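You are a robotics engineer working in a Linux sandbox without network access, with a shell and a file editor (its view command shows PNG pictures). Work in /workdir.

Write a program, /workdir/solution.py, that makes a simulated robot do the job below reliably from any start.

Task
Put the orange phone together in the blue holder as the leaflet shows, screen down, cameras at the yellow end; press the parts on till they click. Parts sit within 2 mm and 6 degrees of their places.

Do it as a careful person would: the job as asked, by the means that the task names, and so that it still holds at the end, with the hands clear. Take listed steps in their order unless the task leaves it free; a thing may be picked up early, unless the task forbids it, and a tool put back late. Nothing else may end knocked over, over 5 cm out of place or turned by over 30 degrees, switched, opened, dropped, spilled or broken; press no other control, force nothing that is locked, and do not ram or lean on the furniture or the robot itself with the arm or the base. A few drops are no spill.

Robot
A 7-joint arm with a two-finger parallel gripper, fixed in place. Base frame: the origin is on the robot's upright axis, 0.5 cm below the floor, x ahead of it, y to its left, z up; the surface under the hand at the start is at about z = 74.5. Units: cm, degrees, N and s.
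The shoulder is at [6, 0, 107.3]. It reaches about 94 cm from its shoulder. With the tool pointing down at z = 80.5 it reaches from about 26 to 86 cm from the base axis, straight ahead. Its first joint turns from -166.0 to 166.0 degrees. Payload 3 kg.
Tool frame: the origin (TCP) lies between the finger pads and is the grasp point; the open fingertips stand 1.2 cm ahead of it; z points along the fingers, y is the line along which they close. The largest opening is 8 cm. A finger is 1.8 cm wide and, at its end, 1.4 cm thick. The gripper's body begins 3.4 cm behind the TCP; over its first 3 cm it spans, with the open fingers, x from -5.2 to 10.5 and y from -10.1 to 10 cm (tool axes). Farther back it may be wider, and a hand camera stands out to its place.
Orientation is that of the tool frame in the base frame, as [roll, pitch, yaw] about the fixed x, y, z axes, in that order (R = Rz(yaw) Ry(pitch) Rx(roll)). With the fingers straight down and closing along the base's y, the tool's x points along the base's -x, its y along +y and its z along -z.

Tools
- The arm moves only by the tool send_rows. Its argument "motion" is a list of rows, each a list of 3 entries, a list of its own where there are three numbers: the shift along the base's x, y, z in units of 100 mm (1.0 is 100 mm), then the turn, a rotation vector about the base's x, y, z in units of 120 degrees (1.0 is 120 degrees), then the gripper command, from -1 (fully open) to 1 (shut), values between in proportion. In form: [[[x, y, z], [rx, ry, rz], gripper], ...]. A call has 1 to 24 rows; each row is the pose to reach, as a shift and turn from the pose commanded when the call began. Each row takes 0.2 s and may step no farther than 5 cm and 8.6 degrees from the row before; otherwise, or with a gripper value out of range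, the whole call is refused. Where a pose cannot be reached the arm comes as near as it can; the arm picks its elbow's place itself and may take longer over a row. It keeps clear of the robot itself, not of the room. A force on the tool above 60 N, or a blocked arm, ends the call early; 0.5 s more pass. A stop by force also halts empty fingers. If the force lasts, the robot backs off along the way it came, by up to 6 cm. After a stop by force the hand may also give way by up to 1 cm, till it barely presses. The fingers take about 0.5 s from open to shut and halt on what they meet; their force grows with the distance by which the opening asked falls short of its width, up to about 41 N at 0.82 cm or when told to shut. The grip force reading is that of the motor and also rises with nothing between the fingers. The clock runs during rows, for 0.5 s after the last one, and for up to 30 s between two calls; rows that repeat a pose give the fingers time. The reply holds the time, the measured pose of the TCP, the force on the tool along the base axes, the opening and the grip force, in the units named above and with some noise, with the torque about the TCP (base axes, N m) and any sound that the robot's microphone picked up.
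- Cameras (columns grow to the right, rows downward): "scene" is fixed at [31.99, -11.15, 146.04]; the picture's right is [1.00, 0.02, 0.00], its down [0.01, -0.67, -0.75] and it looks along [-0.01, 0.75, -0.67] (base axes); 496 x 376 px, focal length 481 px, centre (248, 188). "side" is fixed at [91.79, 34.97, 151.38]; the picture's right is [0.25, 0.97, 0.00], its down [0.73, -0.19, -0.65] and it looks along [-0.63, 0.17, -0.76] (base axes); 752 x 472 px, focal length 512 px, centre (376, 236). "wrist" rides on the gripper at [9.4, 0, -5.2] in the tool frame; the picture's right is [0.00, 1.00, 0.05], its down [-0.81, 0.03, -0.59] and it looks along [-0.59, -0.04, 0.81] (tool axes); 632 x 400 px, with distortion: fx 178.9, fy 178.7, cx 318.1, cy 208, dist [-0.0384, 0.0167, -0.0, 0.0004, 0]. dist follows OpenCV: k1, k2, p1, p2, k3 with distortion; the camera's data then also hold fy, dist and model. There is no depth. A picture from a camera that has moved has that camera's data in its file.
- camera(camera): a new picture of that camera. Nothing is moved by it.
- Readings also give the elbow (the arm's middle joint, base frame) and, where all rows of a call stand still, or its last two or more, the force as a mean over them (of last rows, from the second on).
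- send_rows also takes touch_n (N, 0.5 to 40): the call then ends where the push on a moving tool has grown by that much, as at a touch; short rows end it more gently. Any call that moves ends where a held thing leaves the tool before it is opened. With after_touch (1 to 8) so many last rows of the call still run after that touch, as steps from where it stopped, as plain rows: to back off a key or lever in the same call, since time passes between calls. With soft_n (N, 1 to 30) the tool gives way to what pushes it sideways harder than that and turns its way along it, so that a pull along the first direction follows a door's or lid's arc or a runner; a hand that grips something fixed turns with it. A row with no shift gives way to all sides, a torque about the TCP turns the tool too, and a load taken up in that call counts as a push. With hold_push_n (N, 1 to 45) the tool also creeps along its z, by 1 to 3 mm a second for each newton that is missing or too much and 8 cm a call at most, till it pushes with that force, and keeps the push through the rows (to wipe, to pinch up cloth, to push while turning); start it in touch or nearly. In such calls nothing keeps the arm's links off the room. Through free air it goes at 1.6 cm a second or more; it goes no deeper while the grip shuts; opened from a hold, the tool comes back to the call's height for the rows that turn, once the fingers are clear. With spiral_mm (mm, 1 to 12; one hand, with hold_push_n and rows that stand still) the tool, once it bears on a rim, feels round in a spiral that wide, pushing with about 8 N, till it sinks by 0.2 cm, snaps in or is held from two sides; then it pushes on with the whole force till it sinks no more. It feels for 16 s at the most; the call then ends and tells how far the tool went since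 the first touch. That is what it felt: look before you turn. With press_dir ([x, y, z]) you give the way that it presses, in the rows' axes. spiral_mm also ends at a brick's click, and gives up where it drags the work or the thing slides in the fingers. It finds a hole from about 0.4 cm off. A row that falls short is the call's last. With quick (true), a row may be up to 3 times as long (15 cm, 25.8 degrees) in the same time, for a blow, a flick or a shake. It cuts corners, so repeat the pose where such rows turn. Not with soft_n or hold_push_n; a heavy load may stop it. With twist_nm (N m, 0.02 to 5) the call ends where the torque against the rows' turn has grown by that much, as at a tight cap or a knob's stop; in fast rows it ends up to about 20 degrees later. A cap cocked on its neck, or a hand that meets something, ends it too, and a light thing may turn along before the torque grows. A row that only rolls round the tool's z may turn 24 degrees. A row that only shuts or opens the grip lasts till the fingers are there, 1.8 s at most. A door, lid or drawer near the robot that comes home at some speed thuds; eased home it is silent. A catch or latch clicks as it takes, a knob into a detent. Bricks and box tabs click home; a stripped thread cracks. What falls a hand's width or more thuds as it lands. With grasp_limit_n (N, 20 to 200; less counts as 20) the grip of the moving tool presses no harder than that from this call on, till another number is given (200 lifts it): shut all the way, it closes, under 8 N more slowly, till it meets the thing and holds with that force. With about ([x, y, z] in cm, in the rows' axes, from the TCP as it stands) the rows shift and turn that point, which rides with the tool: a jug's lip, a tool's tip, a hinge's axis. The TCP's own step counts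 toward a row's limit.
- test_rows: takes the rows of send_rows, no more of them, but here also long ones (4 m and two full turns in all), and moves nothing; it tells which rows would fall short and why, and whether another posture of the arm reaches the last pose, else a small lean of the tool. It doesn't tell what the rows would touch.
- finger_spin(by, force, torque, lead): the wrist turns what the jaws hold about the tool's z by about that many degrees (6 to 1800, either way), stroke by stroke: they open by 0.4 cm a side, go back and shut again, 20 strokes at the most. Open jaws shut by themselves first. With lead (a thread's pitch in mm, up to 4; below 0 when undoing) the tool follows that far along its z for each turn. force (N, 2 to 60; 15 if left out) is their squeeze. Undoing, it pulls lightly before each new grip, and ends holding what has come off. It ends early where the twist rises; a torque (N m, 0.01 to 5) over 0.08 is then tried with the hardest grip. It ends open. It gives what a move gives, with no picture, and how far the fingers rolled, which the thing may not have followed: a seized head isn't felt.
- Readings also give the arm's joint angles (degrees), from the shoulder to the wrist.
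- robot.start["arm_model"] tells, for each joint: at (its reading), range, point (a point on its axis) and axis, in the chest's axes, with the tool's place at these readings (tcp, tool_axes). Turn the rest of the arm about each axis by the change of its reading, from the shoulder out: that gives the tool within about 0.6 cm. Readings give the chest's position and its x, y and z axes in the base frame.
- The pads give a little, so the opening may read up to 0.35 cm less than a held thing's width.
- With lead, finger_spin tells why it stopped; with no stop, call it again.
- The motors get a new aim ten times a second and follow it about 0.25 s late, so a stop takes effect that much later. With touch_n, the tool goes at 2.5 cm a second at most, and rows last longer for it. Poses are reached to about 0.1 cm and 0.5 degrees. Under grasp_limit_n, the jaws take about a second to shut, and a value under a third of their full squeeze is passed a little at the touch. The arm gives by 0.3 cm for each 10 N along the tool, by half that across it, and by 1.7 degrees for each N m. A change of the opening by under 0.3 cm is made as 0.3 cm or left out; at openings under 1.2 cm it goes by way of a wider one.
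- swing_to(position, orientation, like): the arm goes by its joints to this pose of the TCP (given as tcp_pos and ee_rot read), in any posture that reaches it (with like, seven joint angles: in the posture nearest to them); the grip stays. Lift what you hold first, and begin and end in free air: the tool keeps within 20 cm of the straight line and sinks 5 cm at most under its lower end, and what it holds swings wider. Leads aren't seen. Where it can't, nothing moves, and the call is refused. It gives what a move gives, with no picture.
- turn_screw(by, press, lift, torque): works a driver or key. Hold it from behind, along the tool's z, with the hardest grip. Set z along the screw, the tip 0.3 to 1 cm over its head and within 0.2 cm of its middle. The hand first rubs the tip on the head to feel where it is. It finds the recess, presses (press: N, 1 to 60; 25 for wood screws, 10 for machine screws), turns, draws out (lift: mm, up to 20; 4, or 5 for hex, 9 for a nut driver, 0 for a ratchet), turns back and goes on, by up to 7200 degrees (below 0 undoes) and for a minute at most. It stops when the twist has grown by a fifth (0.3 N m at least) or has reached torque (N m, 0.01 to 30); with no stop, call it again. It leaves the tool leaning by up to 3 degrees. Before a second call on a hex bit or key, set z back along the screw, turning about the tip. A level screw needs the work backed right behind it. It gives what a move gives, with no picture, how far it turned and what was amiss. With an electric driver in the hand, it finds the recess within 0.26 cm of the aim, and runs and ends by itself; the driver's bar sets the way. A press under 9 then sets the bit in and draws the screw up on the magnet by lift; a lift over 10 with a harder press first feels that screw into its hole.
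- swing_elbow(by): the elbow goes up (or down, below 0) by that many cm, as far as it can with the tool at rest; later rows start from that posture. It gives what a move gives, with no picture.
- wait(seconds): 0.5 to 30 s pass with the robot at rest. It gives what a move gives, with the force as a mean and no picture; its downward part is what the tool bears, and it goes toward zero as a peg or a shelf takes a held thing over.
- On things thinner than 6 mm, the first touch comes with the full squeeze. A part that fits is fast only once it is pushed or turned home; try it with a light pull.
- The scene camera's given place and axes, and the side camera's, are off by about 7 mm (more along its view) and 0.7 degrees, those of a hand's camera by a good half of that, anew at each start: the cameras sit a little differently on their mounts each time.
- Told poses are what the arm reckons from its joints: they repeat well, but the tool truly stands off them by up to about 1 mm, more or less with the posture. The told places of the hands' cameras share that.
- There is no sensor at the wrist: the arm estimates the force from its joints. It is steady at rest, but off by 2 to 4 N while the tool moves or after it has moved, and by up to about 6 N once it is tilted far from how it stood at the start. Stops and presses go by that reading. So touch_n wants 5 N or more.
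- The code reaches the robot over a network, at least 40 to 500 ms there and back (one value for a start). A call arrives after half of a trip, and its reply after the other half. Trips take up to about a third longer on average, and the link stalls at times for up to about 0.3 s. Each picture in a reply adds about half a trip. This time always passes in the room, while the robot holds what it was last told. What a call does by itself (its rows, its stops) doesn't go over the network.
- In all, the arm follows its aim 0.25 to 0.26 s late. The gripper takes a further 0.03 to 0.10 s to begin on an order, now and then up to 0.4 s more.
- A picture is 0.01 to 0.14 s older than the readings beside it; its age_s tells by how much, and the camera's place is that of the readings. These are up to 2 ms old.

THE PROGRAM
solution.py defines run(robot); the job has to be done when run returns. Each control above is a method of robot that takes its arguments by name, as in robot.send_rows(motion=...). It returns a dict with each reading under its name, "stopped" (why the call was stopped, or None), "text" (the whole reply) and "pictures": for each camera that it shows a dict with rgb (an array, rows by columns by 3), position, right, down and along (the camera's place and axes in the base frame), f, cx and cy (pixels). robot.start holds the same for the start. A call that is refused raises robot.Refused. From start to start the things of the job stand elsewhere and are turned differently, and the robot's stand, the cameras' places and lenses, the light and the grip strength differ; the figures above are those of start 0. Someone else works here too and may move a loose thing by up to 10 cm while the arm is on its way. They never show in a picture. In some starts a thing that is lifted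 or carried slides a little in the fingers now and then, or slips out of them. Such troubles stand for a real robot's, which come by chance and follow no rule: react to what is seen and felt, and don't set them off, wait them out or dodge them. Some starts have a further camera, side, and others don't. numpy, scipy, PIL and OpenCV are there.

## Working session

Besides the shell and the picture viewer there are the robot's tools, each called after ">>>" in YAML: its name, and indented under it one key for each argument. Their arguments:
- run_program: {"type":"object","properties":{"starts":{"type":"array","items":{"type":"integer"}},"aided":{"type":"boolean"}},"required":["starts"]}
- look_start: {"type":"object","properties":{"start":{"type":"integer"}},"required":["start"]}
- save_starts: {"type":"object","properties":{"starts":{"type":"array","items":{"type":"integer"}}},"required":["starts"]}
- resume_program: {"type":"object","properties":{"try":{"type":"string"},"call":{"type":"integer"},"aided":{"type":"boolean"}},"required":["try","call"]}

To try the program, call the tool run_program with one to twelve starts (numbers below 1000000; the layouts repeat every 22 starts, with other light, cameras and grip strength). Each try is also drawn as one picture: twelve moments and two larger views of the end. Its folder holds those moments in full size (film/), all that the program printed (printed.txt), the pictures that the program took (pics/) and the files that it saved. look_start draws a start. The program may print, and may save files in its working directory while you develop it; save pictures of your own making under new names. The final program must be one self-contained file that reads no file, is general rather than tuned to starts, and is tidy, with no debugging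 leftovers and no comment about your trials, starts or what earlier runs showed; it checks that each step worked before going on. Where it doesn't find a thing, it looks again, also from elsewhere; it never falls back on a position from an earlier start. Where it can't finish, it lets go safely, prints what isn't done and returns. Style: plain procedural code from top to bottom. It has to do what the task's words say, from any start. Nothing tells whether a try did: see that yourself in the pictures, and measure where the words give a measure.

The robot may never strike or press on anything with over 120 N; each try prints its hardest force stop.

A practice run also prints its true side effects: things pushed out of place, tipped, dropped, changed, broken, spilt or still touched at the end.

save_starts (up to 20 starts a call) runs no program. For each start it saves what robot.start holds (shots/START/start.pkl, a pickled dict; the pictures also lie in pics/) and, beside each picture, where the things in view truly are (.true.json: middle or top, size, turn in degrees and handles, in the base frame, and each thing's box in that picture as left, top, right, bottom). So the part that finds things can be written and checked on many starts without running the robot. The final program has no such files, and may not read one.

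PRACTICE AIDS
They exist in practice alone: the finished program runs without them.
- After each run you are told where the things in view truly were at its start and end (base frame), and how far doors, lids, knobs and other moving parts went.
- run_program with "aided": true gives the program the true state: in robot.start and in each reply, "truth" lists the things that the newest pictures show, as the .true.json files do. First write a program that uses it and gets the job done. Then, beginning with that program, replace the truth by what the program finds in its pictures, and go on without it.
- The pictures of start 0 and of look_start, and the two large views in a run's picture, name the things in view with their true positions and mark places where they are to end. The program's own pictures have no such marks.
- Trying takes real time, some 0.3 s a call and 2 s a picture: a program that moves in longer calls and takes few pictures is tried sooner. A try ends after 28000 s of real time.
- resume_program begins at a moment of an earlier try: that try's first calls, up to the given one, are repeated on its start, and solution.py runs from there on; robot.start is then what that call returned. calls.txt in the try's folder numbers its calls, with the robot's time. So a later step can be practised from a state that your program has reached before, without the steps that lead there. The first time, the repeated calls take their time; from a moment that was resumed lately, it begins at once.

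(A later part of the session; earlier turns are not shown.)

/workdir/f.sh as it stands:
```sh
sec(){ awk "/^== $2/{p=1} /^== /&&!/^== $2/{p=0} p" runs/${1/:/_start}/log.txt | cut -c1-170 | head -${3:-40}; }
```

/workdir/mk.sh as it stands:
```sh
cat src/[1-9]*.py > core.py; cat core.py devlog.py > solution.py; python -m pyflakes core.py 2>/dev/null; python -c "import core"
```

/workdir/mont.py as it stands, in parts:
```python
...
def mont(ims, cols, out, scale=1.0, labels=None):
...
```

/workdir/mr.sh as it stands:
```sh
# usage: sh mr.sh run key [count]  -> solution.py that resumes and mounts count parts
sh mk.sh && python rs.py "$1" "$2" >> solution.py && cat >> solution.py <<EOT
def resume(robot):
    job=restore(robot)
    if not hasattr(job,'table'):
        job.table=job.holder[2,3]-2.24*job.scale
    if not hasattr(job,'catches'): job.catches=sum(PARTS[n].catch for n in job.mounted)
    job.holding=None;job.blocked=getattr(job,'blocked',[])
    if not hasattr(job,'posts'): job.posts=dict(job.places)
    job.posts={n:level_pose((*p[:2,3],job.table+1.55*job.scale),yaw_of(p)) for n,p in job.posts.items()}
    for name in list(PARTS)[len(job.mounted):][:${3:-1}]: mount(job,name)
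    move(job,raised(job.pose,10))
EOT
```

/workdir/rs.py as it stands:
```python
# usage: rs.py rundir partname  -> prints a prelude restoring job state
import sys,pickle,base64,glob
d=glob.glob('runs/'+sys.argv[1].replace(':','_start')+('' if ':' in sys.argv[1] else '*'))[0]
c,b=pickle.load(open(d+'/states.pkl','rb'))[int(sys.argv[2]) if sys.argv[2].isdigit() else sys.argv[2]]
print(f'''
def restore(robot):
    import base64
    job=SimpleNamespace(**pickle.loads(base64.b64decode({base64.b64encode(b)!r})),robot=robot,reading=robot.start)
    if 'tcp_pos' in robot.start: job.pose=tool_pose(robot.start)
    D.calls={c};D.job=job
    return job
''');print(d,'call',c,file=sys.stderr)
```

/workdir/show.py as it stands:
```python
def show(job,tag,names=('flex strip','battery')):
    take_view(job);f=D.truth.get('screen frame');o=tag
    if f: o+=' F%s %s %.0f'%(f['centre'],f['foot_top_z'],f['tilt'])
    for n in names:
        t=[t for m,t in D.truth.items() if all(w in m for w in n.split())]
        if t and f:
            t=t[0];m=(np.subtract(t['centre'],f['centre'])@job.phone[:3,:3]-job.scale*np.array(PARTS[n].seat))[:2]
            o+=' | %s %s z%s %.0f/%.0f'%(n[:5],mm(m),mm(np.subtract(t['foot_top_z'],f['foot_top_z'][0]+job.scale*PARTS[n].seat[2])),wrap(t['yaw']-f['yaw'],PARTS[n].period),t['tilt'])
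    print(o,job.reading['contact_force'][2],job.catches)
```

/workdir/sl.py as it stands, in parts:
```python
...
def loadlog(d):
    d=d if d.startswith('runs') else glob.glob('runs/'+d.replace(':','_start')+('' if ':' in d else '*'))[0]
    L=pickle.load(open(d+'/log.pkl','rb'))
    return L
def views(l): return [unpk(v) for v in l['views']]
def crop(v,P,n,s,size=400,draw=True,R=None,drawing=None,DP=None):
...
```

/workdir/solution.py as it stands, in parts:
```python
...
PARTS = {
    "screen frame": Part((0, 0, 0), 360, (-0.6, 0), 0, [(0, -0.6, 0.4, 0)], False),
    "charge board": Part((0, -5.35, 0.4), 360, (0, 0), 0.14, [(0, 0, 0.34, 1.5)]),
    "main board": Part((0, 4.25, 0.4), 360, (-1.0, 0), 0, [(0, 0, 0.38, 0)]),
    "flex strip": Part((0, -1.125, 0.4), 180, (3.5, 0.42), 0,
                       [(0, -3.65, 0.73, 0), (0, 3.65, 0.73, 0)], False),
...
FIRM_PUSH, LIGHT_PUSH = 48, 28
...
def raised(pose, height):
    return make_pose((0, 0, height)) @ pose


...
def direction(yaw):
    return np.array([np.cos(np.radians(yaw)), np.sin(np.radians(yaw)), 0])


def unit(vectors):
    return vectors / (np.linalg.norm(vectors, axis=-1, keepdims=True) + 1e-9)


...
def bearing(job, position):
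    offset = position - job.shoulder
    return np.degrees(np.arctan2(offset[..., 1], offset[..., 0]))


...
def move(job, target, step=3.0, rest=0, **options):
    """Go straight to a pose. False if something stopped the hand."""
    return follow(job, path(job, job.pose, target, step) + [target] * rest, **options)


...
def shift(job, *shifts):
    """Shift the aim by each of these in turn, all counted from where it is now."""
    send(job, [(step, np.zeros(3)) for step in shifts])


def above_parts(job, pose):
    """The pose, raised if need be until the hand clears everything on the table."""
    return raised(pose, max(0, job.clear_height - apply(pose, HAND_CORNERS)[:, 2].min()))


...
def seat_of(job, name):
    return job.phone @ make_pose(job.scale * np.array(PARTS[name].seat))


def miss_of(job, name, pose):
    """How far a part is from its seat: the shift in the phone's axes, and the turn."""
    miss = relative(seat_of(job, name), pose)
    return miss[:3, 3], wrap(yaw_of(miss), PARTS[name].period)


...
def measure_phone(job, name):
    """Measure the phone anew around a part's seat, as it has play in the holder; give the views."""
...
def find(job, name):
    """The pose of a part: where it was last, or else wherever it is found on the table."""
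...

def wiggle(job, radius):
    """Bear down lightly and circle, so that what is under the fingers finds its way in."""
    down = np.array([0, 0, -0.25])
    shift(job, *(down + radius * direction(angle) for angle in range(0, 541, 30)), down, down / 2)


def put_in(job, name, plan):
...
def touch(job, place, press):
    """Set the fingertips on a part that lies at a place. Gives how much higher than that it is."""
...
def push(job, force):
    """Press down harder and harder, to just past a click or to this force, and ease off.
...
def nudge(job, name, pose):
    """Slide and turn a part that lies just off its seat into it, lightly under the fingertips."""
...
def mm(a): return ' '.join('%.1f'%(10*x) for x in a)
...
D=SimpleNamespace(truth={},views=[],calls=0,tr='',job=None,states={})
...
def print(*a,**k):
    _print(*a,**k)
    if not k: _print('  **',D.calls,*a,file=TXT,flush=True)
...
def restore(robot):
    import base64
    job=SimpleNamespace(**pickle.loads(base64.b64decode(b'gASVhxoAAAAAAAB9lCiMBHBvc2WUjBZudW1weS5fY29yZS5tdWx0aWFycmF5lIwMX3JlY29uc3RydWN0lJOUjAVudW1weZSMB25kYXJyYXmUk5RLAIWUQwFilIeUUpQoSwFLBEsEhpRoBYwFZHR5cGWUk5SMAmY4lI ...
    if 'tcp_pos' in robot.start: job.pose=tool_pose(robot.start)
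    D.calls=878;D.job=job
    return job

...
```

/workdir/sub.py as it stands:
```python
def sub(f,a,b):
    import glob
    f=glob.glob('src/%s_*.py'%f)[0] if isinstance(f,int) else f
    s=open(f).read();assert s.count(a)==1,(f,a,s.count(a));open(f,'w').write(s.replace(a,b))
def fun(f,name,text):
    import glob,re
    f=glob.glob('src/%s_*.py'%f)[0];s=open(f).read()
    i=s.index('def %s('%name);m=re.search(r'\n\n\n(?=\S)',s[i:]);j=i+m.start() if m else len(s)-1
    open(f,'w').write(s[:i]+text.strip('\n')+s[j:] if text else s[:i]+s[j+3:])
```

>>> resume_program:
  try: "040_start66"
  call: 724
  aided: true

```text
start 66: the program ran to its end; ended at 1054 s after 13 calls; force stops 0; side effects: none; picture: runs/042_start66/film.png
truly, at the start (base frame, cm): screen frame middle [27.0, 75.8, 76.6], turned 157.0 degrees; orange flex strip middle [51.1, 50.2, 76.4], turned -69.0 degrees; green main board middle [53.8, 58.1, 76.2], turned 125.0 degrees; blue charge board middle [44.6, 54.4, 76.4], turned 123.0 degrees; black earpiece middle [58.2, 47.9, 76.3], turned -71.0 degrees; silver memory module middle [48.0, 43.3, 76.2], turned 104.0 degrees; copper heat spreader middle [62.0, 37.6, 76.2], turned 129.0 degrees; large black camera middle [55.1, 40.1, 76.4], turned -81.0 degrees; small gold camera middle [52.8, 45.0, 76.4], turned 104.0 degrees; round vibration motor middle [56.9, 35.4, 76.3], turned -69.0 degrees; white loudspeaker middle [60.6, 42.1, 76.3], turned -63.0 degrees; yellow-edged battery middle [16.3, 82.6, 76.5], turned 158.0 degrees; charging coil middle [13.9, 73.4, 76.4], turned -13.0 degrees; orange back shell middle [5.0, 79.5, 76.6], turned 176.0 degrees; lens cover middle [49.6, 37.8, 76.3], turned 98.0 degrees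; round fingerprint reader middle [51.5, 33.2, 76.3], turned -69.0 degrees
truly, at the end (base frame, cm): screen frame middle [36.2, 66.0, 77.3], turned -37.0 degrees; orange flex strip middle [35.5, 65.1, 77.7], turned -36.0 degrees; green main board middle [38.9, 69.7, 77.4], turned -37.0 degrees; blue charge board middle [32.8, 61.5, 77.5], turned -37.0 degrees; black earpiece middle [41.0, 69.6, 77.8], turned -36.0 degrees; silver memory module middle [39.7, 68.3, 77.7], turned 145.0 degrees; copper heat spreader middle [37.6, 69.9, 77.7], turned 144.0 degrees; large black camera middle [38.2, 71.8, 77.8], turned -36.0 degrees; small gold camera middle [39.5, 70.8, 77.8], turned 143.0 degrees; round vibration motor middle [31.3, 62.2, 77.8], turned -54.0 degrees; white loudspeaker middle [33.9, 60.3, 77.8], turned -37.0 degrees; yellow-edged battery middle [35.5, 65.1, 77.7], turned -37.0 degrees; charging coil middle [13.9, 73.4, 76.4], turned -13.0 degrees; orange back shell middle [5.0, 79.5, 76.6], turned 176.0 degrees; lens cover middle [49.6, 37.8, 76.3], turned 98.0 degrees; round fingerprint reader middle [51.5, 33.2, 76.3], turned -69.0 degrees
start F[36.2, 66.1, 77.3] [76.8, 77.7] 0 | flex  0.3 -0.3 z-0.2 8.8 1/1 | batte -0.3 0.3 z0.7 6.7 0/0 0.9 9
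touch 0.0465596851707204
w 9 [0.8, -2.5, 4.3] 0.02655968517072438
after 0.1 F[36.2, 66.0, 77.3] [76.8, 77.7] 0 | flex  -0.3 0.5 z-0.2 8.8 1/1 | batte -0.3 0.3 z0.7 6.7 0/0 0.7 10
```

```bash
cd /workdir && sh mr.sh 040:66 878 && cat show.py >> solution.py && cat >> solution.py <<'EOT'
def resume(robot):
    job=restore(robot);job.holding=None
    job.mounted=list(PARTS)[:12];job.catches=9;name='battery'
    for radius in (0,0,0.15,0.15,0.15):
        h=touch(job,seat_of(job,name),PARTS[name].presses[-1])
        if radius: wiggle(job,radius);print('w',job.catches,job.reading['contact_force'],job.pose[2,3]-D.z)
        push(job,FIRM_PUSH)
        move(job,above_parts(job,job.pose),step=0.7)
        print(radius,h,D.tr,job.catches)
        if job.catches==10: break
    print(touch(job,seat_of(job,name),PARTS[name].presses[-1]))
    move(job,raised(job.pose,10))
    print(job.catches)
EOT
```

```text
runs/040_start66 call 878
```

>>> resume_program:
  try: "040_start66"
  call: 724

```text
start 66: the program ran to its end; ended at 1103 s after 41 calls; force stops 0; side effects: none; picture: runs/043_start66/film.png
truly, at the start (base frame, cm): screen frame middle [27.0, 75.8, 76.6], turned 157.0 degrees; orange flex strip middle [51.1, 50.2, 76.4], turned -69.0 degrees; green main board middle [53.8, 58.1, 76.2], turned 125.0 degrees; blue charge board middle [44.6, 54.4, 76.4], turned 123.0 degrees; black earpiece middle [58.2, 47.9, 76.3], turned -71.0 degrees; silver memory module middle [48.0, 43.3, 76.2], turned 104.0 degrees; copper heat spreader middle [62.0, 37.6, 76.2], turned 129.0 degrees; large black camera middle [55.1, 40.1, 76.4], turned -81.0 degrees; small gold camera middle [52.8, 45.0, 76.4], turned 104.0 degrees; round vibration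 motor middle [56.9, 35.4, 76.3], turned -69.0 degrees; white loudspeaker middle [60.6, 42.1, 76.3], turned -63.0 degrees; yellow-edged battery middle [16.3, 82.6, 76.5], turned 158.0 degrees; charging coil middle [13.9, 73.4, 76.4], turned -13.0 degrees; orange back shell middle [5.0, 79.5, 76.6], turned 176.0 degrees; lens cover middle [49.6, 37.8, 76.3], turned 98.0 degrees; round fingerprint reader middle [51.5, 33.2, 76.3], turned -69.0 degrees
truly, at the end (base frame, cm): screen frame middle [36.2, 66.0, 77.3], turned -37.0 degrees; orange flex strip middle [35.5, 65.1, 77.7], turned -36.0 degrees; green main board middle [38.9, 69.7, 77.4], turned -37.0 degrees; blue charge board middle [32.8, 61.5, 77.5], turned -37.0 degrees; black earpiece middle [41.0, 69.6, 77.8], turned -36.0 degrees; silver memory module middle [39.8, 68.3, 77.7], turned 145.0 degrees; copper heat spreader middle [37.6, 69.9, 77.7], turned 144.0 degrees; large black camera middle [38.2, 71.8, 77.8], turned -36.0 degrees; small gold camera middle [39.5, 70.8, 77.8], turned 143.0 degrees; round vibration motor middle [31.4, 62.2, 77.7], turned -54.0 degrees; white loudspeaker middle [33.9, 60.3, 77.8], turned -37.0 degrees; yellow-edged battery middle [35.5, 65.1, 77.7], turned -37.0 degrees; charging coil middle [13.9, 73.4, 76.4], turned -13.0 degrees; orange back shell middle [5.0, 79.5, 76.6], turned 176.0 degrees; lens cover middle [49.6, 37.8, 76.3], turned 98.0 degrees; round fingerprint reader middle [51.5, 33.2, 76.3], turned -69.0 degrees
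0 0.036559685170715284  8/0:0.1 16/-1:-0.1 23/1:-0.1 1/-1:0.5 1/-2:15.4 9
0 0.0465596851707204  7/-0:0.2 15/-0:-0.1 22/-0:-0.1 1/-1:0.6 -1/-1:15.2 9
w 9 [0.6, -1.8, 4.2] 0.0465596851707204
0.15 0.0465596851707204  10/-0:0.3 18/-3:-0.0 25/1:-0.0 4/-1:0.5 2/-1:13.8 9
w 9 [-0.6, -0.4, 3.4] 0.036559685170715284
0.15 0.0465596851707204  9/1:0.2 17/-1:-0.2 24/1:-0.2 3/-0:0.3 -0/0:14.0 9
w 9 [0.7, -1.6, 5.0] 0.036559685170715284
0.15 0.0465596851707204  10/-0:0.2 17/2:-0.1 26/-0:-0.1 4/-2:-0.0 1/-1:15.1 9
0.056559685170711305
9
```

```bash
cd /workdir && . ./f.sh; sec 040:66 "charging coil" 30; for s in 54 69; do sec 040:$s battery 60 | tail -9; done; for d in runs/040_*; do echo $d; awk '/^== battery/{p=1} /^== charging/{p=0} p' $d/log.txt | grep -A3 touch | tail -3 | cut -c1-150; done
```

```text
== charging coil call 874 t 1218.6
  phone 78 0.2 0.2 -0.19 share 0.51
  loc 79  U1.64/0.89 D0.41/0.37 (13.89 73.46 76.10) -12.5 tilt 0  
  take 887 off 0.2 0.3 -0.3 open 5.77/5.90 lean 0 wrist -6
  hand 80  | 0.93 y0.9 r0.2 | 0.90 y1.5 r0.3 (35.48 65.10 78.83) -36.3 
  letgo 896 -0.7 0.4 0.3 [0.8, 0.9, 5.2]
   gf [(6.99, 0.1), (6.99, 0.1)]
  phone 81 -0.1 0.1 0.01 share 0.48
  seat charging coil: 1.57/0.85 -0.3 0.0 1.5 0.1
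    ! 905 ['heard: snap'] (35.54 65.16 79.35) -126.3
  touch 905 0.6 lean 0
    ! 907 ['heard: snap'] (35.50 65.09 79.21) -126.3
  push 909  6/-1:0.1 13/-2:-0.8 20/-0:-0.9 0/-1:0.7
  push 624  10/-0:-0.4 17/2:-0.5 24/1:-0.6 34/-1:-0.7 36/2:-0.8 45/-1:-0.9 47/-1:-0.9 48/1:-0.9 56/-3:-1.0 3/-0:0.1
  touch 628 0.7 lean 0
    ! 631 ['heard: snap'] (46.69 60.04 77.75) -141.1
    ! 633 ['heard: pop'] (46.70 60.06 77.83) -141.2
  push 633  9/-1:0.5 17/2:0.4 24/0:-0.1 31/-0:-0.1 4/-1:0.7
  touch 636 0.7 lean 0
    ! 640 ['heard: snap'] (46.66 60.06 77.68) -141.2
  push 642  10/0:0.5 17/4:0.1 26/2:0.0 32/2:-0.8 40/1:-0.8 4/1:0.4
  ** 643 re-pressed battery 0
runs/040_start66
  touch 865 4.4 lean 0
  push 873  10/-1:4.2 18/-1:3.9 26/3:3.8 33/-1:3.6 42/-1:3.5 45/1:3.5 49/-1:3.5 3/-0:4.3
  ** 874 re-pressed battery -1
runs/040_start67
  touch 621 0.5 lean 0
    ! 624 ['heard: snap'] (64.30 21.78 77.70) -178.8
  push 626  7/1:0.4 16/0:0.3 28/-2:-1.0 32/0:-1.0 -2/-0:0.0
runs/040_start69
    ! 640 ['heard: snap'] (46.66 60.06 77.68) -141.2
  push 642  10/0:0.5 17/4:0.1 26/2:0.0 32/2:-0.8 40/1:-0.8 4/1:0.4
  ** 643 re-pressed battery 0
runs/040_start71
    ! 583 ['heard: snap'] (66.56 0.66 77.52) 169.8
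  touch 583 -0.4 lean 0
  push 590  8/0:-1.0 17/-0:-1.1 26/0:-1.1 35/-0:-1.2 43/1:-0.9 49/-2:-1.0 0/0:-0.0
runs/040_start74
runs/040_start75
  touch 626 0.4 lean 0
    ! 628 ['heard: snap'] (29.71 69.71 77.99) -127.8
  push 630  6/-0:0.1 12/3:-0.9 20/2:-1.0 -2/-0:-0.1
runs/040_start77
    ! 594 ['heard: snap'] (55.65 38.43 78.29) -149.4
  touch 594 -0.7 lean 0
  push 602  10/3:-0.8 20/1:-0.9 29/0:-1.0 38/-1:-1.0 42/2:-1.0 47/0:-1.1 50/1:-1.1 2/1:-0.8
runs/040_start79
    ! 638 ['heard: snap'] (41.28 62.18 78.08) -139.3
  touch 638 -0.6 lean 0
  push 647  8/-0:-0.8 16/2:-0.9 24/1:-1.0 31/2:-1.0 40/1:-1.1 43/-0:-1.1 47/-0:-0.8 49/1:-0.8 1/0:-0.5
runs/040_start81
  touch 619 0.6 lean 0
    ! 622 ['heard: snap'] (41.57 68.38 77.66) -136.2
  push 624  6/2:0.6 14/2:0.5 20/0:-0.8 26/3:-0.8 0/-1:0.2awk: fatal: cannot open file `runs/040_start54/log.txt' for reading: No such file or directory
```

```bash
cd /workdir && python - <<'EOF'
from sub import *
fun(7,'push','''
def push(job, force, circling=0):
    """Press down harder and harder, to just past a click or to this force, and ease off.

    At the hardest it can circle, for a part that may hang on an edge. Gives how far it sank.
    """
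    clicks, height, total = job.clicks, job.pose[2, 3], np.zeros(3)
    down = -0.3 * direction(bearing(job, job.pose[:3, 3])) - (0, 0, 1)
    for _ in range(14):
        felt, clicked = np.array(job.reading["contact_force"]), job.clicks > clicks
        step = np.clip((force - felt[2]) / 30, 0.2, 0.5) * down + 0.008 * felt * (1, 1, 0)
        shift(job, step / 2, step)
        total += step
        if clicked or job.reading["contact_force"][2] > force or job.reading["stopped"]:
            break
    if circling and not job.reading["stopped"]:
        shift(job, *circle(circling), np.zeros(3))
    sunk = height - job.pose[2, 3]
    if not job.reading["stopped"]:
        shift(job, *np.outer((-0.3, -0.6, -1, -1), total))
    return sunk
''')
fun(7,'wiggle','''
def wiggle(job, radius):
    """Bear down lightly and circle, so that what is under the fingers finds its way in."""
    down = np.array([0, 0, -0.25])
    shift(job, *circle(radius) + down, down, down / 2)
''')
sub(3,'''def unit(vectors):''','''def circle(radius):
    """Points one and a half times round a level circle."""
    return radius * np.array([direction(yaw) for yaw in range(0, 541, 30)])


def unit(vectors):''')
EOF
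sh mr.sh 040:66 878 && cat show.py >> solution.py && cat >> solution.py <<'EOT'
def resume(robot):
    job=restore(robot);job.holding=None
    job.mounted=list(PARTS)[:12];job.catches=9;name='battery'
    for radius in (0,0.25,0.25,0.4,0.4):
        h=touch(job,seat_of(job,name),PARTS[name].presses[-1])
        push(job,FIRM_PUSH,radius)
        move(job,above_parts(job,job.pose),step=0.7)
        print(radius,h,D.tr,job.catches)
        if job.catches==10: break
    print(touch(job,seat_of(job,name),PARTS[name].presses[-1]))
    move(job,raised(job.pose,10))
    print(job.catches)
EOT
```

```text
runs/040_start66 call 878
```

>>> resume_program:
  try: "040_start66"
  call: 724

```text
start 66: the program ran to its end; ended at 1106 s after 42 calls; force stops 0; side effects: none; picture: runs/044_start66/film.png
truly, at the start (base frame, cm): screen frame middle [27.0, 75.8, 76.6], turned 157.0 degrees; orange flex strip middle [51.1, 50.2, 76.4], turned -69.0 degrees; green main board middle [53.8, 58.1, 76.2], turned 125.0 degrees; blue charge board middle [44.6, 54.4, 76.4], turned 123.0 degrees; black earpiece middle [58.2, 47.9, 76.3], turned -71.0 degrees; silver memory module middle [48.0, 43.3, 76.2], turned 104.0 degrees; copper heat spreader middle [62.0, 37.6, 76.2], turned 129.0 degrees; large black camera middle [55.1, 40.1, 76.4], turned -81.0 degrees; small gold camera middle [52.8, 45.0, 76.4], turned 104.0 degrees; round vibration motor middle [56.9, 35.4, 76.3], turned -69.0 degrees; white loudspeaker middle [60.6, 42.1, 76.3], turned -63.0 degrees; yellow-edged battery middle [16.3, 82.6, 76.5], turned 158.0 degrees; charging coil middle [13.9, 73.4, 76.4], turned -13.0 degrees; orange back shell middle [5.0, 79.5, 76.6], turned 176.0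 degrees; lens cover middle [49.6, 37.8, 76.3], turned 98.0 degrees; round fingerprint reader middle [51.5, 33.2, 76.3], turned -69.0 degrees
truly, at the end (base frame, cm): screen frame middle [36.2, 66.1, 77.3], turned -37.0 degrees; orange flex strip middle [35.6, 65.1, 77.7], turned -35.0 degrees; green main board middle [38.9, 69.7, 77.4], turned -37.0 degrees; blue charge board middle [32.8, 61.6, 77.5], turned -37.0 degrees; black earpiece middle [41.1, 69.7, 77.8], turned -36.0 degrees; silver memory module middle [39.8, 68.4, 77.7], turned 146.0 degrees; copper heat spreader middle [37.6, 70.0, 77.7], turned 144.0 degrees; large black camera middle [38.2, 71.8, 77.8], turned -36.0 degrees; small gold camera middle [39.5, 70.8, 77.8], turned 143.0 degrees; round vibration motor middle [31.4, 62.3, 77.7], turned -54.0 degrees; white loudspeaker middle [34.0, 60.4, 77.8], turned -36.0 degrees; yellow-edged battery middle [35.5, 65.2, 77.7], turned -37.0 degrees; charging coil middle [13.9, 73.4, 76.4], turned -13.0 degrees; orange back shell middle [5.0, 79.5, 76.6], turned 176.0 degrees; lens cover middle [49.6, 37.8, 76.3], turned 98.0 degrees; round fingerprint reader middle [51.5, 33.2, 76.3], turned -69.0 degrees
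0 0.036559685170715284  8/0:0.1 16/-1:-0.1 23/1:-0.1 1/-1:0.5 1/-2:15.4 9
0.25 0.0465596851707204  7/-0:0.2 15/-0:-0.1 22/-0:-0.1 23/-1:-0.1 2/-1:0.5 0/-2:15.4 9
0.25 0.0465596851707204  10/-2:0.1 18/-2:-0.3 26/-3:-0.3 26/-2:-0.3 4/-3:0.4 0/1:15.5 9
0.4 0.02655968517072438  8/-0:0.2 16/-1:-0.1 23/-0:-0.2 23/0:-0.2 1/0:0.5 -0/-1:15.7 9
0.4 0.02655968517072438  10/-1:-0.0 17/-2:-0.0 26/-2:-0.1 25/2:-0.0 2/-0:0.5 -0/-0:15.5 9
0.056559685170711305
9
```

```bash
cd /workdir && sh mr.sh 040:66 878 && cat show.py >> solution.py && cat >> solution.py <<'EOT'
def resume(robot):
    job=restore(robot);job.holding=None
    job.mounted=list(PARTS)[:12];job.catches=9;name='battery'
    def hard(force):
        total=np.zeros(3);D.tr=''
        down = -0.3 * direction(bearing(job, job.pose[:3, 3])) - (0, 0, 1)
        for _ in range(14):
            felt = np.array(job.reading["contact_force"])
            step = np.clip((force - felt[2]) / 30, 0.2, 0.5) * down + 0.008 * felt * (1, 1, 0)
            shift(job, step / 2, step);total += step;D.tr+='c%d'%job.catches
            if job.reading["contact_force"][2] > force or job.reading["stopped"]: break
        shift(job, *np.outer((-0.3, -0.6, -1, -1), total))
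    for x,y in ((0,0),(0,2),(0,-2),(1.2,0),(-1.2,0),(0,0)):
        h=touch(job,seat_of(job,name),(x,y,0.56,0))
        hard(48)
        move(job,above_parts(job,job.pose),step=0.7)
        print(x,y,'%.2f'%h,D.tr,job.catches)
    move(job,raised(job.pose,10))
    print(job.catches)
EOT
```

```text
runs/040_start66 call 878
```

>>> resume_program:
  try: "040_start66"
  call: 724

```text
start 66: the program ran to its end; ended at 1128 s after 78 calls; force stops 1, the hardest at 60 N; side effects: none; picture: runs/045_start66/film.png
truly, at the start (base frame, cm): screen frame middle [27.0, 75.8, 76.6], turned 157.0 degrees; orange flex strip middle [51.1, 50.2, 76.4], turned -69.0 degrees; green main board middle [53.8, 58.1, 76.2], turned 125.0 degrees; blue charge board middle [44.6, 54.4, 76.4], turned 123.0 degrees; black earpiece middle [58.2, 47.9, 76.3], turned -71.0 degrees; silver memory module middle [48.0, 43.3, 76.2], turned 104.0 degrees; copper heat spreader middle [62.0, 37.6, 76.2], turned 129.0 degrees; large black camera middle [55.1, 40.1, 76.4], turned -81.0 degrees; small gold camera middle [52.8, 45.0, 76.4], turned 104.0 degrees; round vibration motor middle [56.9, 35.4, 76.3], turned -69.0 degrees; white loudspeaker middle [60.6, 42.1, 76.3], turned -63.0 degrees; yellow-edged battery middle [16.3, 82.6, 76.5], turned 158.0 degrees; charging coil middle [13.9, 73.4, 76.4], turned -13.0 degrees; orange back shell middle [5.0, 79.5, 76.6], turned 176.0 degrees; lens cover middle [49.6, 37.8, 76.3], turned 98.0 degrees; round fingerprint reader middle [51.5, 33.2, 76.3], turned -69.0 degrees
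truly, at the end (base frame, cm): screen frame middle [36.2, 66.0, 77.3], turned -37.0 degrees; orange flex strip middle [35.5, 65.1, 77.7], turned -35.0 degrees; green main board middle [38.9, 69.7, 77.4], turned -37.0 degrees; blue charge board middle [32.8, 61.5, 77.5], turned -37.0 degrees; black earpiece middle [41.0, 69.6, 77.8], turned -36.0 degrees; silver memory module middle [39.7, 68.3, 77.7], turned 145.0 degrees; copper heat spreader middle [37.6, 69.9, 77.7], turned 144.0 degrees; large black camera middle [38.2, 71.8, 77.8], turned -36.0 degrees; small gold camera middle [39.5, 70.8, 77.8], turned 143.0 degrees; round vibration motor middle [31.3, 62.2, 77.7], turned -54.0 degrees; white loudspeaker middle [33.9, 60.3, 77.8], turned -37.0 degrees; yellow-edged battery middle [35.5, 65.1, 77.6], turned -37.0 degrees; charging coil middle [13.9, 73.4, 76.4], turned -13.0 degrees; orange back shell middle [5.0, 79.5, 76.6], turned 176.0 degrees; lens cover middle [49.6, 37.8, 76.3], turned 98.0 degrees; round fingerprint reader middle [51.5, 33.2, 76.3], turned -69.0 degrees
0 0 0.04  8/0:0.1c9 16/-1:-0.1c10 23/1:-0.1c10 31/1:-0.2c10 39/1:-0.2c10 43/1:-0.2c10 47/1:-0.2c10 50/-1:-0.3c10 3/-1:0.7 0/-0:15.2 9
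0 2 -0.01  12/-1:-0.6c10 20/-0:-0.6c10 27/-1:-0.5c10 34/-0:-0.5c10 41/0:-0.5c10 45/-1:-0.5c10 48/-0:-0.6c10 51/-0:-0.6c10 7/-2:-0.4 0/-2:11.4 9
0 -2 0.01  10/-2:-0.1c9 18/-3:-0.2c10 25/-1:-0.3c10 33/-1:-0.3c10 41/-1:-0.4c10 44/-1:-0.4c10 48/-3:-0.4c10 50/-1:-0.4c10 3/-1:-0.1 -1/-0:16.2 9
1.2 0 0.01  8/-2:-0.5c10 16/-2:-0.6c10 24/-1:-0.7c10 31/4:-0.7c10 31/3:-0.6c10 43/0:-0.6c10 7/-1:-0.4c10 0/-1:30.6 0/-1:30.4 9
-1.2 0 -0.03  14/-2:-0.5c10 22/0:-0.5c10 30/-0:-0.5c10 37/-0:-0.6c10 44/-1:-0.6c10 47/-1:-0.6c10 50/-0:-0.6c10 7/-1:-0.5 1/-0:11.3 9
0 0 -0.02  9/-1:-0.2c9 16/-1:-0.4c10 25/-2:-0.4c10 32/-2:-0.4c10 39/3:-0.4c10 45/-0:-0.5c10 47/0:-0.5c10 50/0:-0.5c10 2/-1:-0.1 -0/-1:15.7 9
9
```

```bash
cd /workdir && cat > t30.py <<'EOF'
import glob,re,sys
for d in sorted(sum([glob.glob('runs/%s_*'%r) for r in sys.argv[1:]],[])):
    try: t=open(d+'/log.txt').read()
    except: continue
    o=d[5:]
    for n in ('flex strip','battery'):
        for m in re.finditer(r'== %s.*?(?=\n== |\Z)'%n,t,re.S):
            s=m.group(0);o+=' || '+n[:4]
            for l in s.split('\n')[:60]:
                w=l.split()
                if not w: continue
                if w[0]=='touch': o+=' t'+w[2]
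                if w[0]=='push': o+='>'+w[-2].split(':')[1]
                if 'pop' in l: o+=' POP'
                if 'miss' in l and n=='flex strip': o+=' [%s]'%l.split('miss')[1].strip()[:22]
                if w[0]=='seat': o+=' [%s]'%' '.join(w[-4:])
                if w[0]=='nudge': o+=' N'
                if w[0]=='wiggle': o+=' W'
    print(o[:260])
EOF
python t30.py 030 035 036 037 038 039 040; ls runs | tail -40 | tr '\n' ' '
```

```text
030_start27 030_start29 030_start30 030_start33 030_start36 030_start38 030_start39 030_start40 030_start43 030_start45 031_start43 032_start43 033_start43 034_start43 035_start46 035_start48 035_start50 035_start51 035_start54 035_start56 035_start58 035_start63 035_start64 036_start51 037_start51 038_start51 039_start51 040_start66 040_start67 040_start69 040_start71 040_start74 040_start75 040_start77 040_start79 040_start81 042_start66 043_start66 044_start66 045_start66 Traceback (most recent call last):
  File "/workdir/t30.py", line 13, in <module>
    if w[0]=='push': o+='>'+w[-2].split(':')[1]
                            ~~~~~~~~~~~~~~~~^^^
IndexError: list index out of range
```

```bash
cd /workdir && sed -i "s/if w\[0\]=='push':/if w[0]=='push' and len(w)>3:/" t30.py && python t30.py 030 035 040
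```

```text
Traceback (most recent call last):
  File "/workdir/t30.py", line 13, in <module>
    if w[0]=='push' and len(w)>3: o+='>'+w[-2].split(':')[1]
                                         ~~~~~~~~~~~~~~~~^^^
IndexError: list index out of range
```

```bash
cd /workdir && sed -i "s/and len(w)>3:/and ':' in w[-2]:/" t30.py && python t30.py 030 035 040
```

```text
030_start27 || flex t-0.2 t-0.5 [0.3 -0.2 -0.9 -0.1  T[] || batt W t0.6 POP
030_start29 || flex t-0.4 t-0.5 [0.4 -1.8 -0.6 0.0  T[3]
030_start30 || flex t-0.7 t-0.5 [-0.1 0.2 -0.9 0.4  T[3] || batt W t0.6 POP
030_start33 || flex t-0.1 t-0.0 [-0.5 -2.4 -0.5 0.1  T[] || batt t0.7
030_start36 || flex t-0.4 t-0.2 [-0.3 -0.3 -0.3 -0.3  T] || batt t0.9
030_start38 || flex t-0.2 t-0.4 [-0.2 0.8 -1.2 0.3  T[3] || batt t0.5
030_start39 || flex t-0.5 t-0.6 [-0.2 -0.3 -0.9 0.1  T[] || batt t0.8
030_start40 || flex t-0.5 t-0.4 [-1.1 1.4 -0.8 -0.3  T[] || batt t0.7
030_start43 || flex t-0.5 t-0.4 [0.5 0.7 -1.4 -0.2  T[5] || batt t0.7
030_start45 || flex W t-0.4 t-0.6 [0.0 0.7 -1.0 0.1  T[64] || batt t0.6
035_start46 || flex t-0.3 t-0.6 [-0.4 -1.3 -0.7 0.1] || batt [-0.1 0.3 -0.4 -0.3] t-0.4
035_start48 || flex t0.2 t-0.4 [-0.3 0.8 -1.0 -0.2] || batt [0.1 0.5 -0.3 -0.4] t0.4
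035_start50 || flex t-0.6 t-0.6 [-0.7 -0.4 -0.6 0.2] || batt [0.3 0.4 0.0 -0.3] t-0.9
035_start51 || flex t-0.7 t-0.8 [0.5 1.1 -0.2 0.0] || batt [0.0 0.6 -0.5 0.3] t0.3 N [0.2 0.3 -0.6 0.3] t0.4 POP POP t0.4 POP t0.3 POP t0.3 POP t0.2 POP t-0.4 t-0.2 t-0.4 t-0.5 t-0.4 t-0.5 t-0.4 t4.0 t4.4
035_start54 || flex t-0.4 t-0.5 [0.3 0.7 -1.1 -0.3] || batt [-0.0 0.6 -0.4 1.0] t0.6 POP t0.5
035_start56 || flex t0.7 t1.5 [0.1 -0.2 0.8 0.8] || batt [0.2 0.4 -0.1 0.2] t0.6
035_start58 || flex t-0.3 t-0.2 [-0.5 0.4 -0.9 -0.2] || batt [0.1 0.3 -0.3 -0.2] t0.9
035_start63 || flex t-0.2 t-0.6 [-0.5 0.7 -1.2 -0.1] || batt [-0.1 0.5 -0.4 0.1] t0.8
035_start64 || flex t-0.4 t-0.5 [0.0 0.6 -0.7 -0.0] || batt [0.0 0.5 -0.7 -0.4] t0.9
040_start66 || flex t-0.3>-0.6 t-0.7>-0.7 [0.1 -3.1 -0.3 -0.1] [0.2 -0.5 -0.1 -0.2] N t-0.5>-0.9 t-0.7>-0.9 [0.2 0.5 -0.1 -0.0] || batt [-0.2 1.1 -0.8 -0.5] t0.1>-0.7 t-0.4>-1.1 t0.6 POP>-0.3 t0.6 POP>-0.1 t0.6 POP>-0.0 t0.6 POP>-0.1 t0.4 POP>-0.0 t-0.3>-1.5 t
040_start67 || flex t-0.6>-0.9 t-0.6>-0.8 [-0.7 0.6 -1.1 -0.0] || batt [-0.3 0.5 -0.4 -0.7] t-0.2>-0.6 t-0.5>-0.9 t0.5>-1.0
040_start69 || flex t-0.2>-0.7 t-0.3>-0.8 [-0.3 -0.3 -0.6 0.0] || batt [0.0 0.7 0.0 -0.3] t0.1>-0.8 t-0.0>-1.0 t0.7 POP>-0.1 t0.7>-0.8
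040_start71 || flex t-0.7>-0.9 t-0.6>-1.0 [0.3 0.8 -1.4 0.4] || batt [0.0 0.5 -0.6 0.2] t0.1>-0.9 t-0.6>-1.1 t-0.4>-1.0
040_start74
040_start75 || flex t-0.4>-0.6 t-0.6>-0.8 [0.4 1.0 -0.3 -0.1] || batt [-0.0 0.3 -0.7 0.5] t0.3>-0.6 t-0.5>-0.9 t0.4>-1.0
040_start77 || flex t-0.5>-0.9 t-0.6>-0.7 [0.3 0.6 -1.5 -0.2] || batt [0.3 0.7 -0.8 0.6] t0.2>-0.6 t-0.6>-1.0 t-0.7>-1.1
040_start79 || flex t-0.6>-0.9 t-0.8>-1.0 [-0.0 -0.4 -0.7 -0.1] || batt [-0.1 0.7 -0.5 0.3] t0.1>-0.5 t-0.4>-1.0 t-0.6>-0.8
040_start81 || flex t-0.0>-0.4 t-0.5>-0.8 [1.0 -0.9 0.0 0.5] || batt [-0.2 0.2 -0.5 0.2] t0.4>-0.6 t-0.4>-0.9 t0.6>-0.8
```

```bash
cd /workdir && sh mr.sh 040:66 878 && cat show.py >> solution.py && cat >> solution.py <<'EOT'
def resume(robot):
    job=restore(robot);job.holding=None
    job.mounted=list(PARTS)[:11];job.catches=9;name='battery'
    for i in range(4):
        measure_phone(job,name);p=find(job,name);m,t=miss_of(job,name,p);print('miss',mm(m),t)
        if job.catches==10: break
        nudge(job,name,p)
        p=find(job,name);m,t=miss_of(job,name,p);print('nudged',mm(m),t)
        h=touch(job,seat_of(job,name),PARTS[name].presses[-1])
        push(job,FIRM_PUSH)
        move(job,above_parts(job,job.pose),step=0.7)
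        print('%.2f'%h,D.tr,job.catches)
    move(job,raised(job.pose,10))
    print(job.catches)
EOT
```

```text
runs/040_start66 call 878
```

>>> resume_program:
  try: "040_start66"
  call: 724

```text
start 66: the program ran to its end; ended at 1169 s after 110 calls; force stops 0; side effects: none; picture: runs/046_start66/film.png
truly, at the start (base frame, cm): screen frame middle [27.0, 75.8, 76.6], turned 157.0 degrees; orange flex strip middle [51.1, 50.2, 76.4], turned -69.0 degrees; green main board middle [53.8, 58.1, 76.2], turned 125.0 degrees; blue charge board middle [44.6, 54.4, 76.4], turned 123.0 degrees; black earpiece middle [58.2, 47.9, 76.3], turned -71.0 degrees; silver memory module middle [48.0, 43.3, 76.2], turned 104.0 degrees; copper heat spreader middle [62.0, 37.6, 76.2], turned 129.0 degrees; large black camera middle [55.1, 40.1, 76.4], turned -81.0 degrees; small gold camera middle [52.8, 45.0, 76.4], turned 104.0 degrees; round vibration motor middle [56.9, 35.4, 76.3], turned -69.0 degrees; white loudspeaker middle [60.6, 42.1, 76.3], turned -63.0 degrees; yellow-edged battery middle [16.3, 82.6, 76.5], turned 158.0 degrees; charging coil middle [13.9, 73.4, 76.4], turned -13.0 degrees; orange back shell middle [5.0, 79.5, 76.6], turned 176.0 degrees; lens cover middle [49.6, 37.8, 76.3], turned 98.0 degrees; round fingerprint reader middle [51.5, 33.2, 76.3], turned -69.0 degrees
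truly, at the end (base frame, cm): screen frame middle [36.2, 66.0, 77.3], turned -37.0 degrees; orange flex strip middle [35.5, 65.1, 77.7], turned -35.0 degrees; green main board middle [38.9, 69.7, 77.4], turned -37.0 degrees; blue charge board middle [32.8, 61.5, 77.5], turned -37.0 degrees; black earpiece middle [41.0, 69.6, 77.8], turned -36.0 degrees; silver memory module middle [39.7, 68.3, 77.7], turned 145.0 degrees; copper heat spreader middle [37.6, 69.9, 77.7], turned 144.0 degrees; large black camera middle [38.2, 71.8, 77.8], turned -36.0 degrees; small gold camera middle [39.5, 70.8, 77.8], turned 143.0 degrees; round vibration motor middle [31.3, 62.2, 77.7], turned -54.0 degrees; white loudspeaker middle [33.9, 60.3, 77.8], turned -37.0 degrees; yellow-edged battery middle [35.5, 65.1, 77.7], turned -37.0 degrees; charging coil middle [13.9, 73.4, 76.4], turned -13.0 degrees; orange back shell middle [5.0, 79.5, 76.6], turned 176.0 degrees; lens cover middle [49.6, 37.8, 76.3], turned 98.0 degrees; round fingerprint reader middle [51.5, 33.2, 76.3], turned -69.0 degrees
miss -0.2 0.5 -0.4 0.0539694614808468
nudged -0.1 0.4 -0.5 -0.47200389116090946
0.04  9/-2:0.2 17/-2:0.1 25/0:0.1 3/-2:0.5 -0/0:15.7 9
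miss 0.3 0.7 -0.4 0.48998664429808514
nudged -0.2 0.1 -0.1 0.22697839229235228
0.06  10/-1:0.4 17/-1:0.2 24/1:-0.1 31/-1:-0.2 2/-1:0.5 -1/-2:15.9 9
miss 0.4 0.9 -0.1 0.16386521316442781
nudged -0.3 0.5 -0.4 -0.7879518954528919
0.06  10/-1:0.4 17/-2:-0.0 25/0:-0.0 4/-1:0.6 -0/-0:15.3 9
miss -0.5 0.6 -0.0 -0.6777568594501133
nudged 0.4 0.3 -0.2 -0.42719352650007636
0.07  9/0:0.2 16/0:-0.2 24/2:-0.2 2/-1:0.5 0/-1:15.9 9
9
```

```bash
cd /workdir && cat sl.py; grep -E "phone|loc" runs/046_start66/log.txt | head -8
```

```text
import sys,glob,re
from ld import *
def unpk(v):
    if v.image.ndim<3:
        v.image=cv2.imdecode(v.image,1).astype(np.float32);v.clear=np.unpackbits(v.clear).reshape(v.image.shape[:2]).astype(np.float32)
    v.unknown=np.ones_like(v.clear)
    return v
def loadlog(d):
    d=d if d.startswith('runs') else glob.glob('runs/'+d.replace(':','_start')+('' if ':' in d else '*'))[0]
    L=pickle.load(open(d+'/log.pkl','rb'))
    return L
def views(l): return [unpk(v) for v in l['views']]
def crop(v,P,n,s,size=400,draw=True,R=None,drawing=None,DP=None):
    r=R or max(radius_of(n)*1.15,1.8)
    c=project(v,apply(P,face_of(DRAWINGS[n])));d=(P[:3,3]-v.pose[:3,3])@v.pose[:3,2];h=r/d*v.focal[0]*1.15;k=size/2/h
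    M=np.array([[k,0,size/2-k*c[0]],[0,k,size/2-k*c[1]]])
    im=cv2.warpAffine(np.uint8(255*(bgr(v)/255.)**.75),M,(size,size),flags=cv2.INTER_CUBIC)
    if draw:
        pts,nr,walls,_=edge_model(drawing or DRAWINGS[n]);Q=P if DP is None else DP
        f=((v.pose[:3,3]-apply(Q,pts*s))*(nr@Q[:3,:3].T)).sum(1)>0;pts=pts-np.outer(walls*f,(0,0,1))
        for p in project(v,apply(Q,pts*s))@M[:,:2].T+M[:,2]: cv2.circle(im,(int(p[0]*16),int(p[1]*16)),8,(255,0,255),-1,cv2.LINE_AA,4)
    return im
if __name__=='__main__':
    ims=[];lab=[];items=[]
    for a in sys.argv[1:]:
        if re.match(r'0\d\d(:\d+)?$',a): L=loadlog(a);continue
        I=[int(x) for x in a.split(',')] if a[0].isdigit() else [i for i,l in enumerate(L) if re.search(a,l['tag'])]
        items+=[(i,L[i],k,v) for i in I for k,v in enumerate(views(L[i]))]
    n=len(items);cols=2 if n<=4 else 3 if n<=6 else 4 if n<=12 else 6 if n<=24 else 8
    for i,l,k,v in items:
        P=l['poses'][k] if 'poses' in l else l['pose'];ph=l['tag'][0]=='p'
        ims.append(crop(v,P,l['name'],l['scale'],1260//cols,R=3.5 if ph else None,drawing=phone_drawing(l['mounted']) if ph else None,DP=l['phone'] if ph else None));lab.append(f"{i} {l['tag']}")
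    mont(ims,cols,'v/a.png',1,lab)
  phone 0 0.2 0.2 0.05 share 0.44
  loc 1  U1.47/0.74 D0.37/0.36 U~1.47/0.74 D~0.09/0.08 (35.53 65.19 77.32) -36.3 tilt 0 miss -0.2 0.5 -0.4 0.1 
  loc 2  U1.46/0.72 D0.42/0.41 U~1.47/0.73 D~0.16/0.15 (35.53 65.18 77.30) -36.8 tilt 0 miss -0.1 0.4 -0.5 -0.5 
  phone 3 0.1 -0.2 0.03 share 0.40
  loc 4  U1.50/0.76 D0.41/0.40 (35.58 65.16 77.32) -35.8 tilt 0 miss 0.3 0.7 -0.4 0.5 
  loc 5  U1.43/0.70 D0.10/0.09 U~1.42/0.70 D~0.45/0.44 (35.51 65.14 77.35) -36.1 tilt 0 miss -0.2 0.1 -0.1 0.2 
  phone 6 -0.3 -0.2 -0.05 share 0.43
  loc 7  U1.50/0.76 D0.07/0.06 (35.56 65.17 77.34) -36.2 tilt 0 miss 0.4 0.9 -0.1 0.2 
```

```bash
cd /workdir && cat > t31.py <<'EOF'
from sl import *
L=loadlog('046');ims=[]
for v in views(L[0]): ims.append(crop(v,L[0]['pose'],'battery',L[0]['scale'],630,draw=False,R=4.6))
L=loadlog('040:67');l=[l for l in L if l['tag']=='p battery'][-1]
for v in views(l): ims.append(crop(v,l['pose'],'battery',l['scale'],630,draw=False,R=4.6))
mont(ims,2,'v/a.png',1,['66','66','67','67'])
EOF
python t31.py
```

```text
(no output)
```

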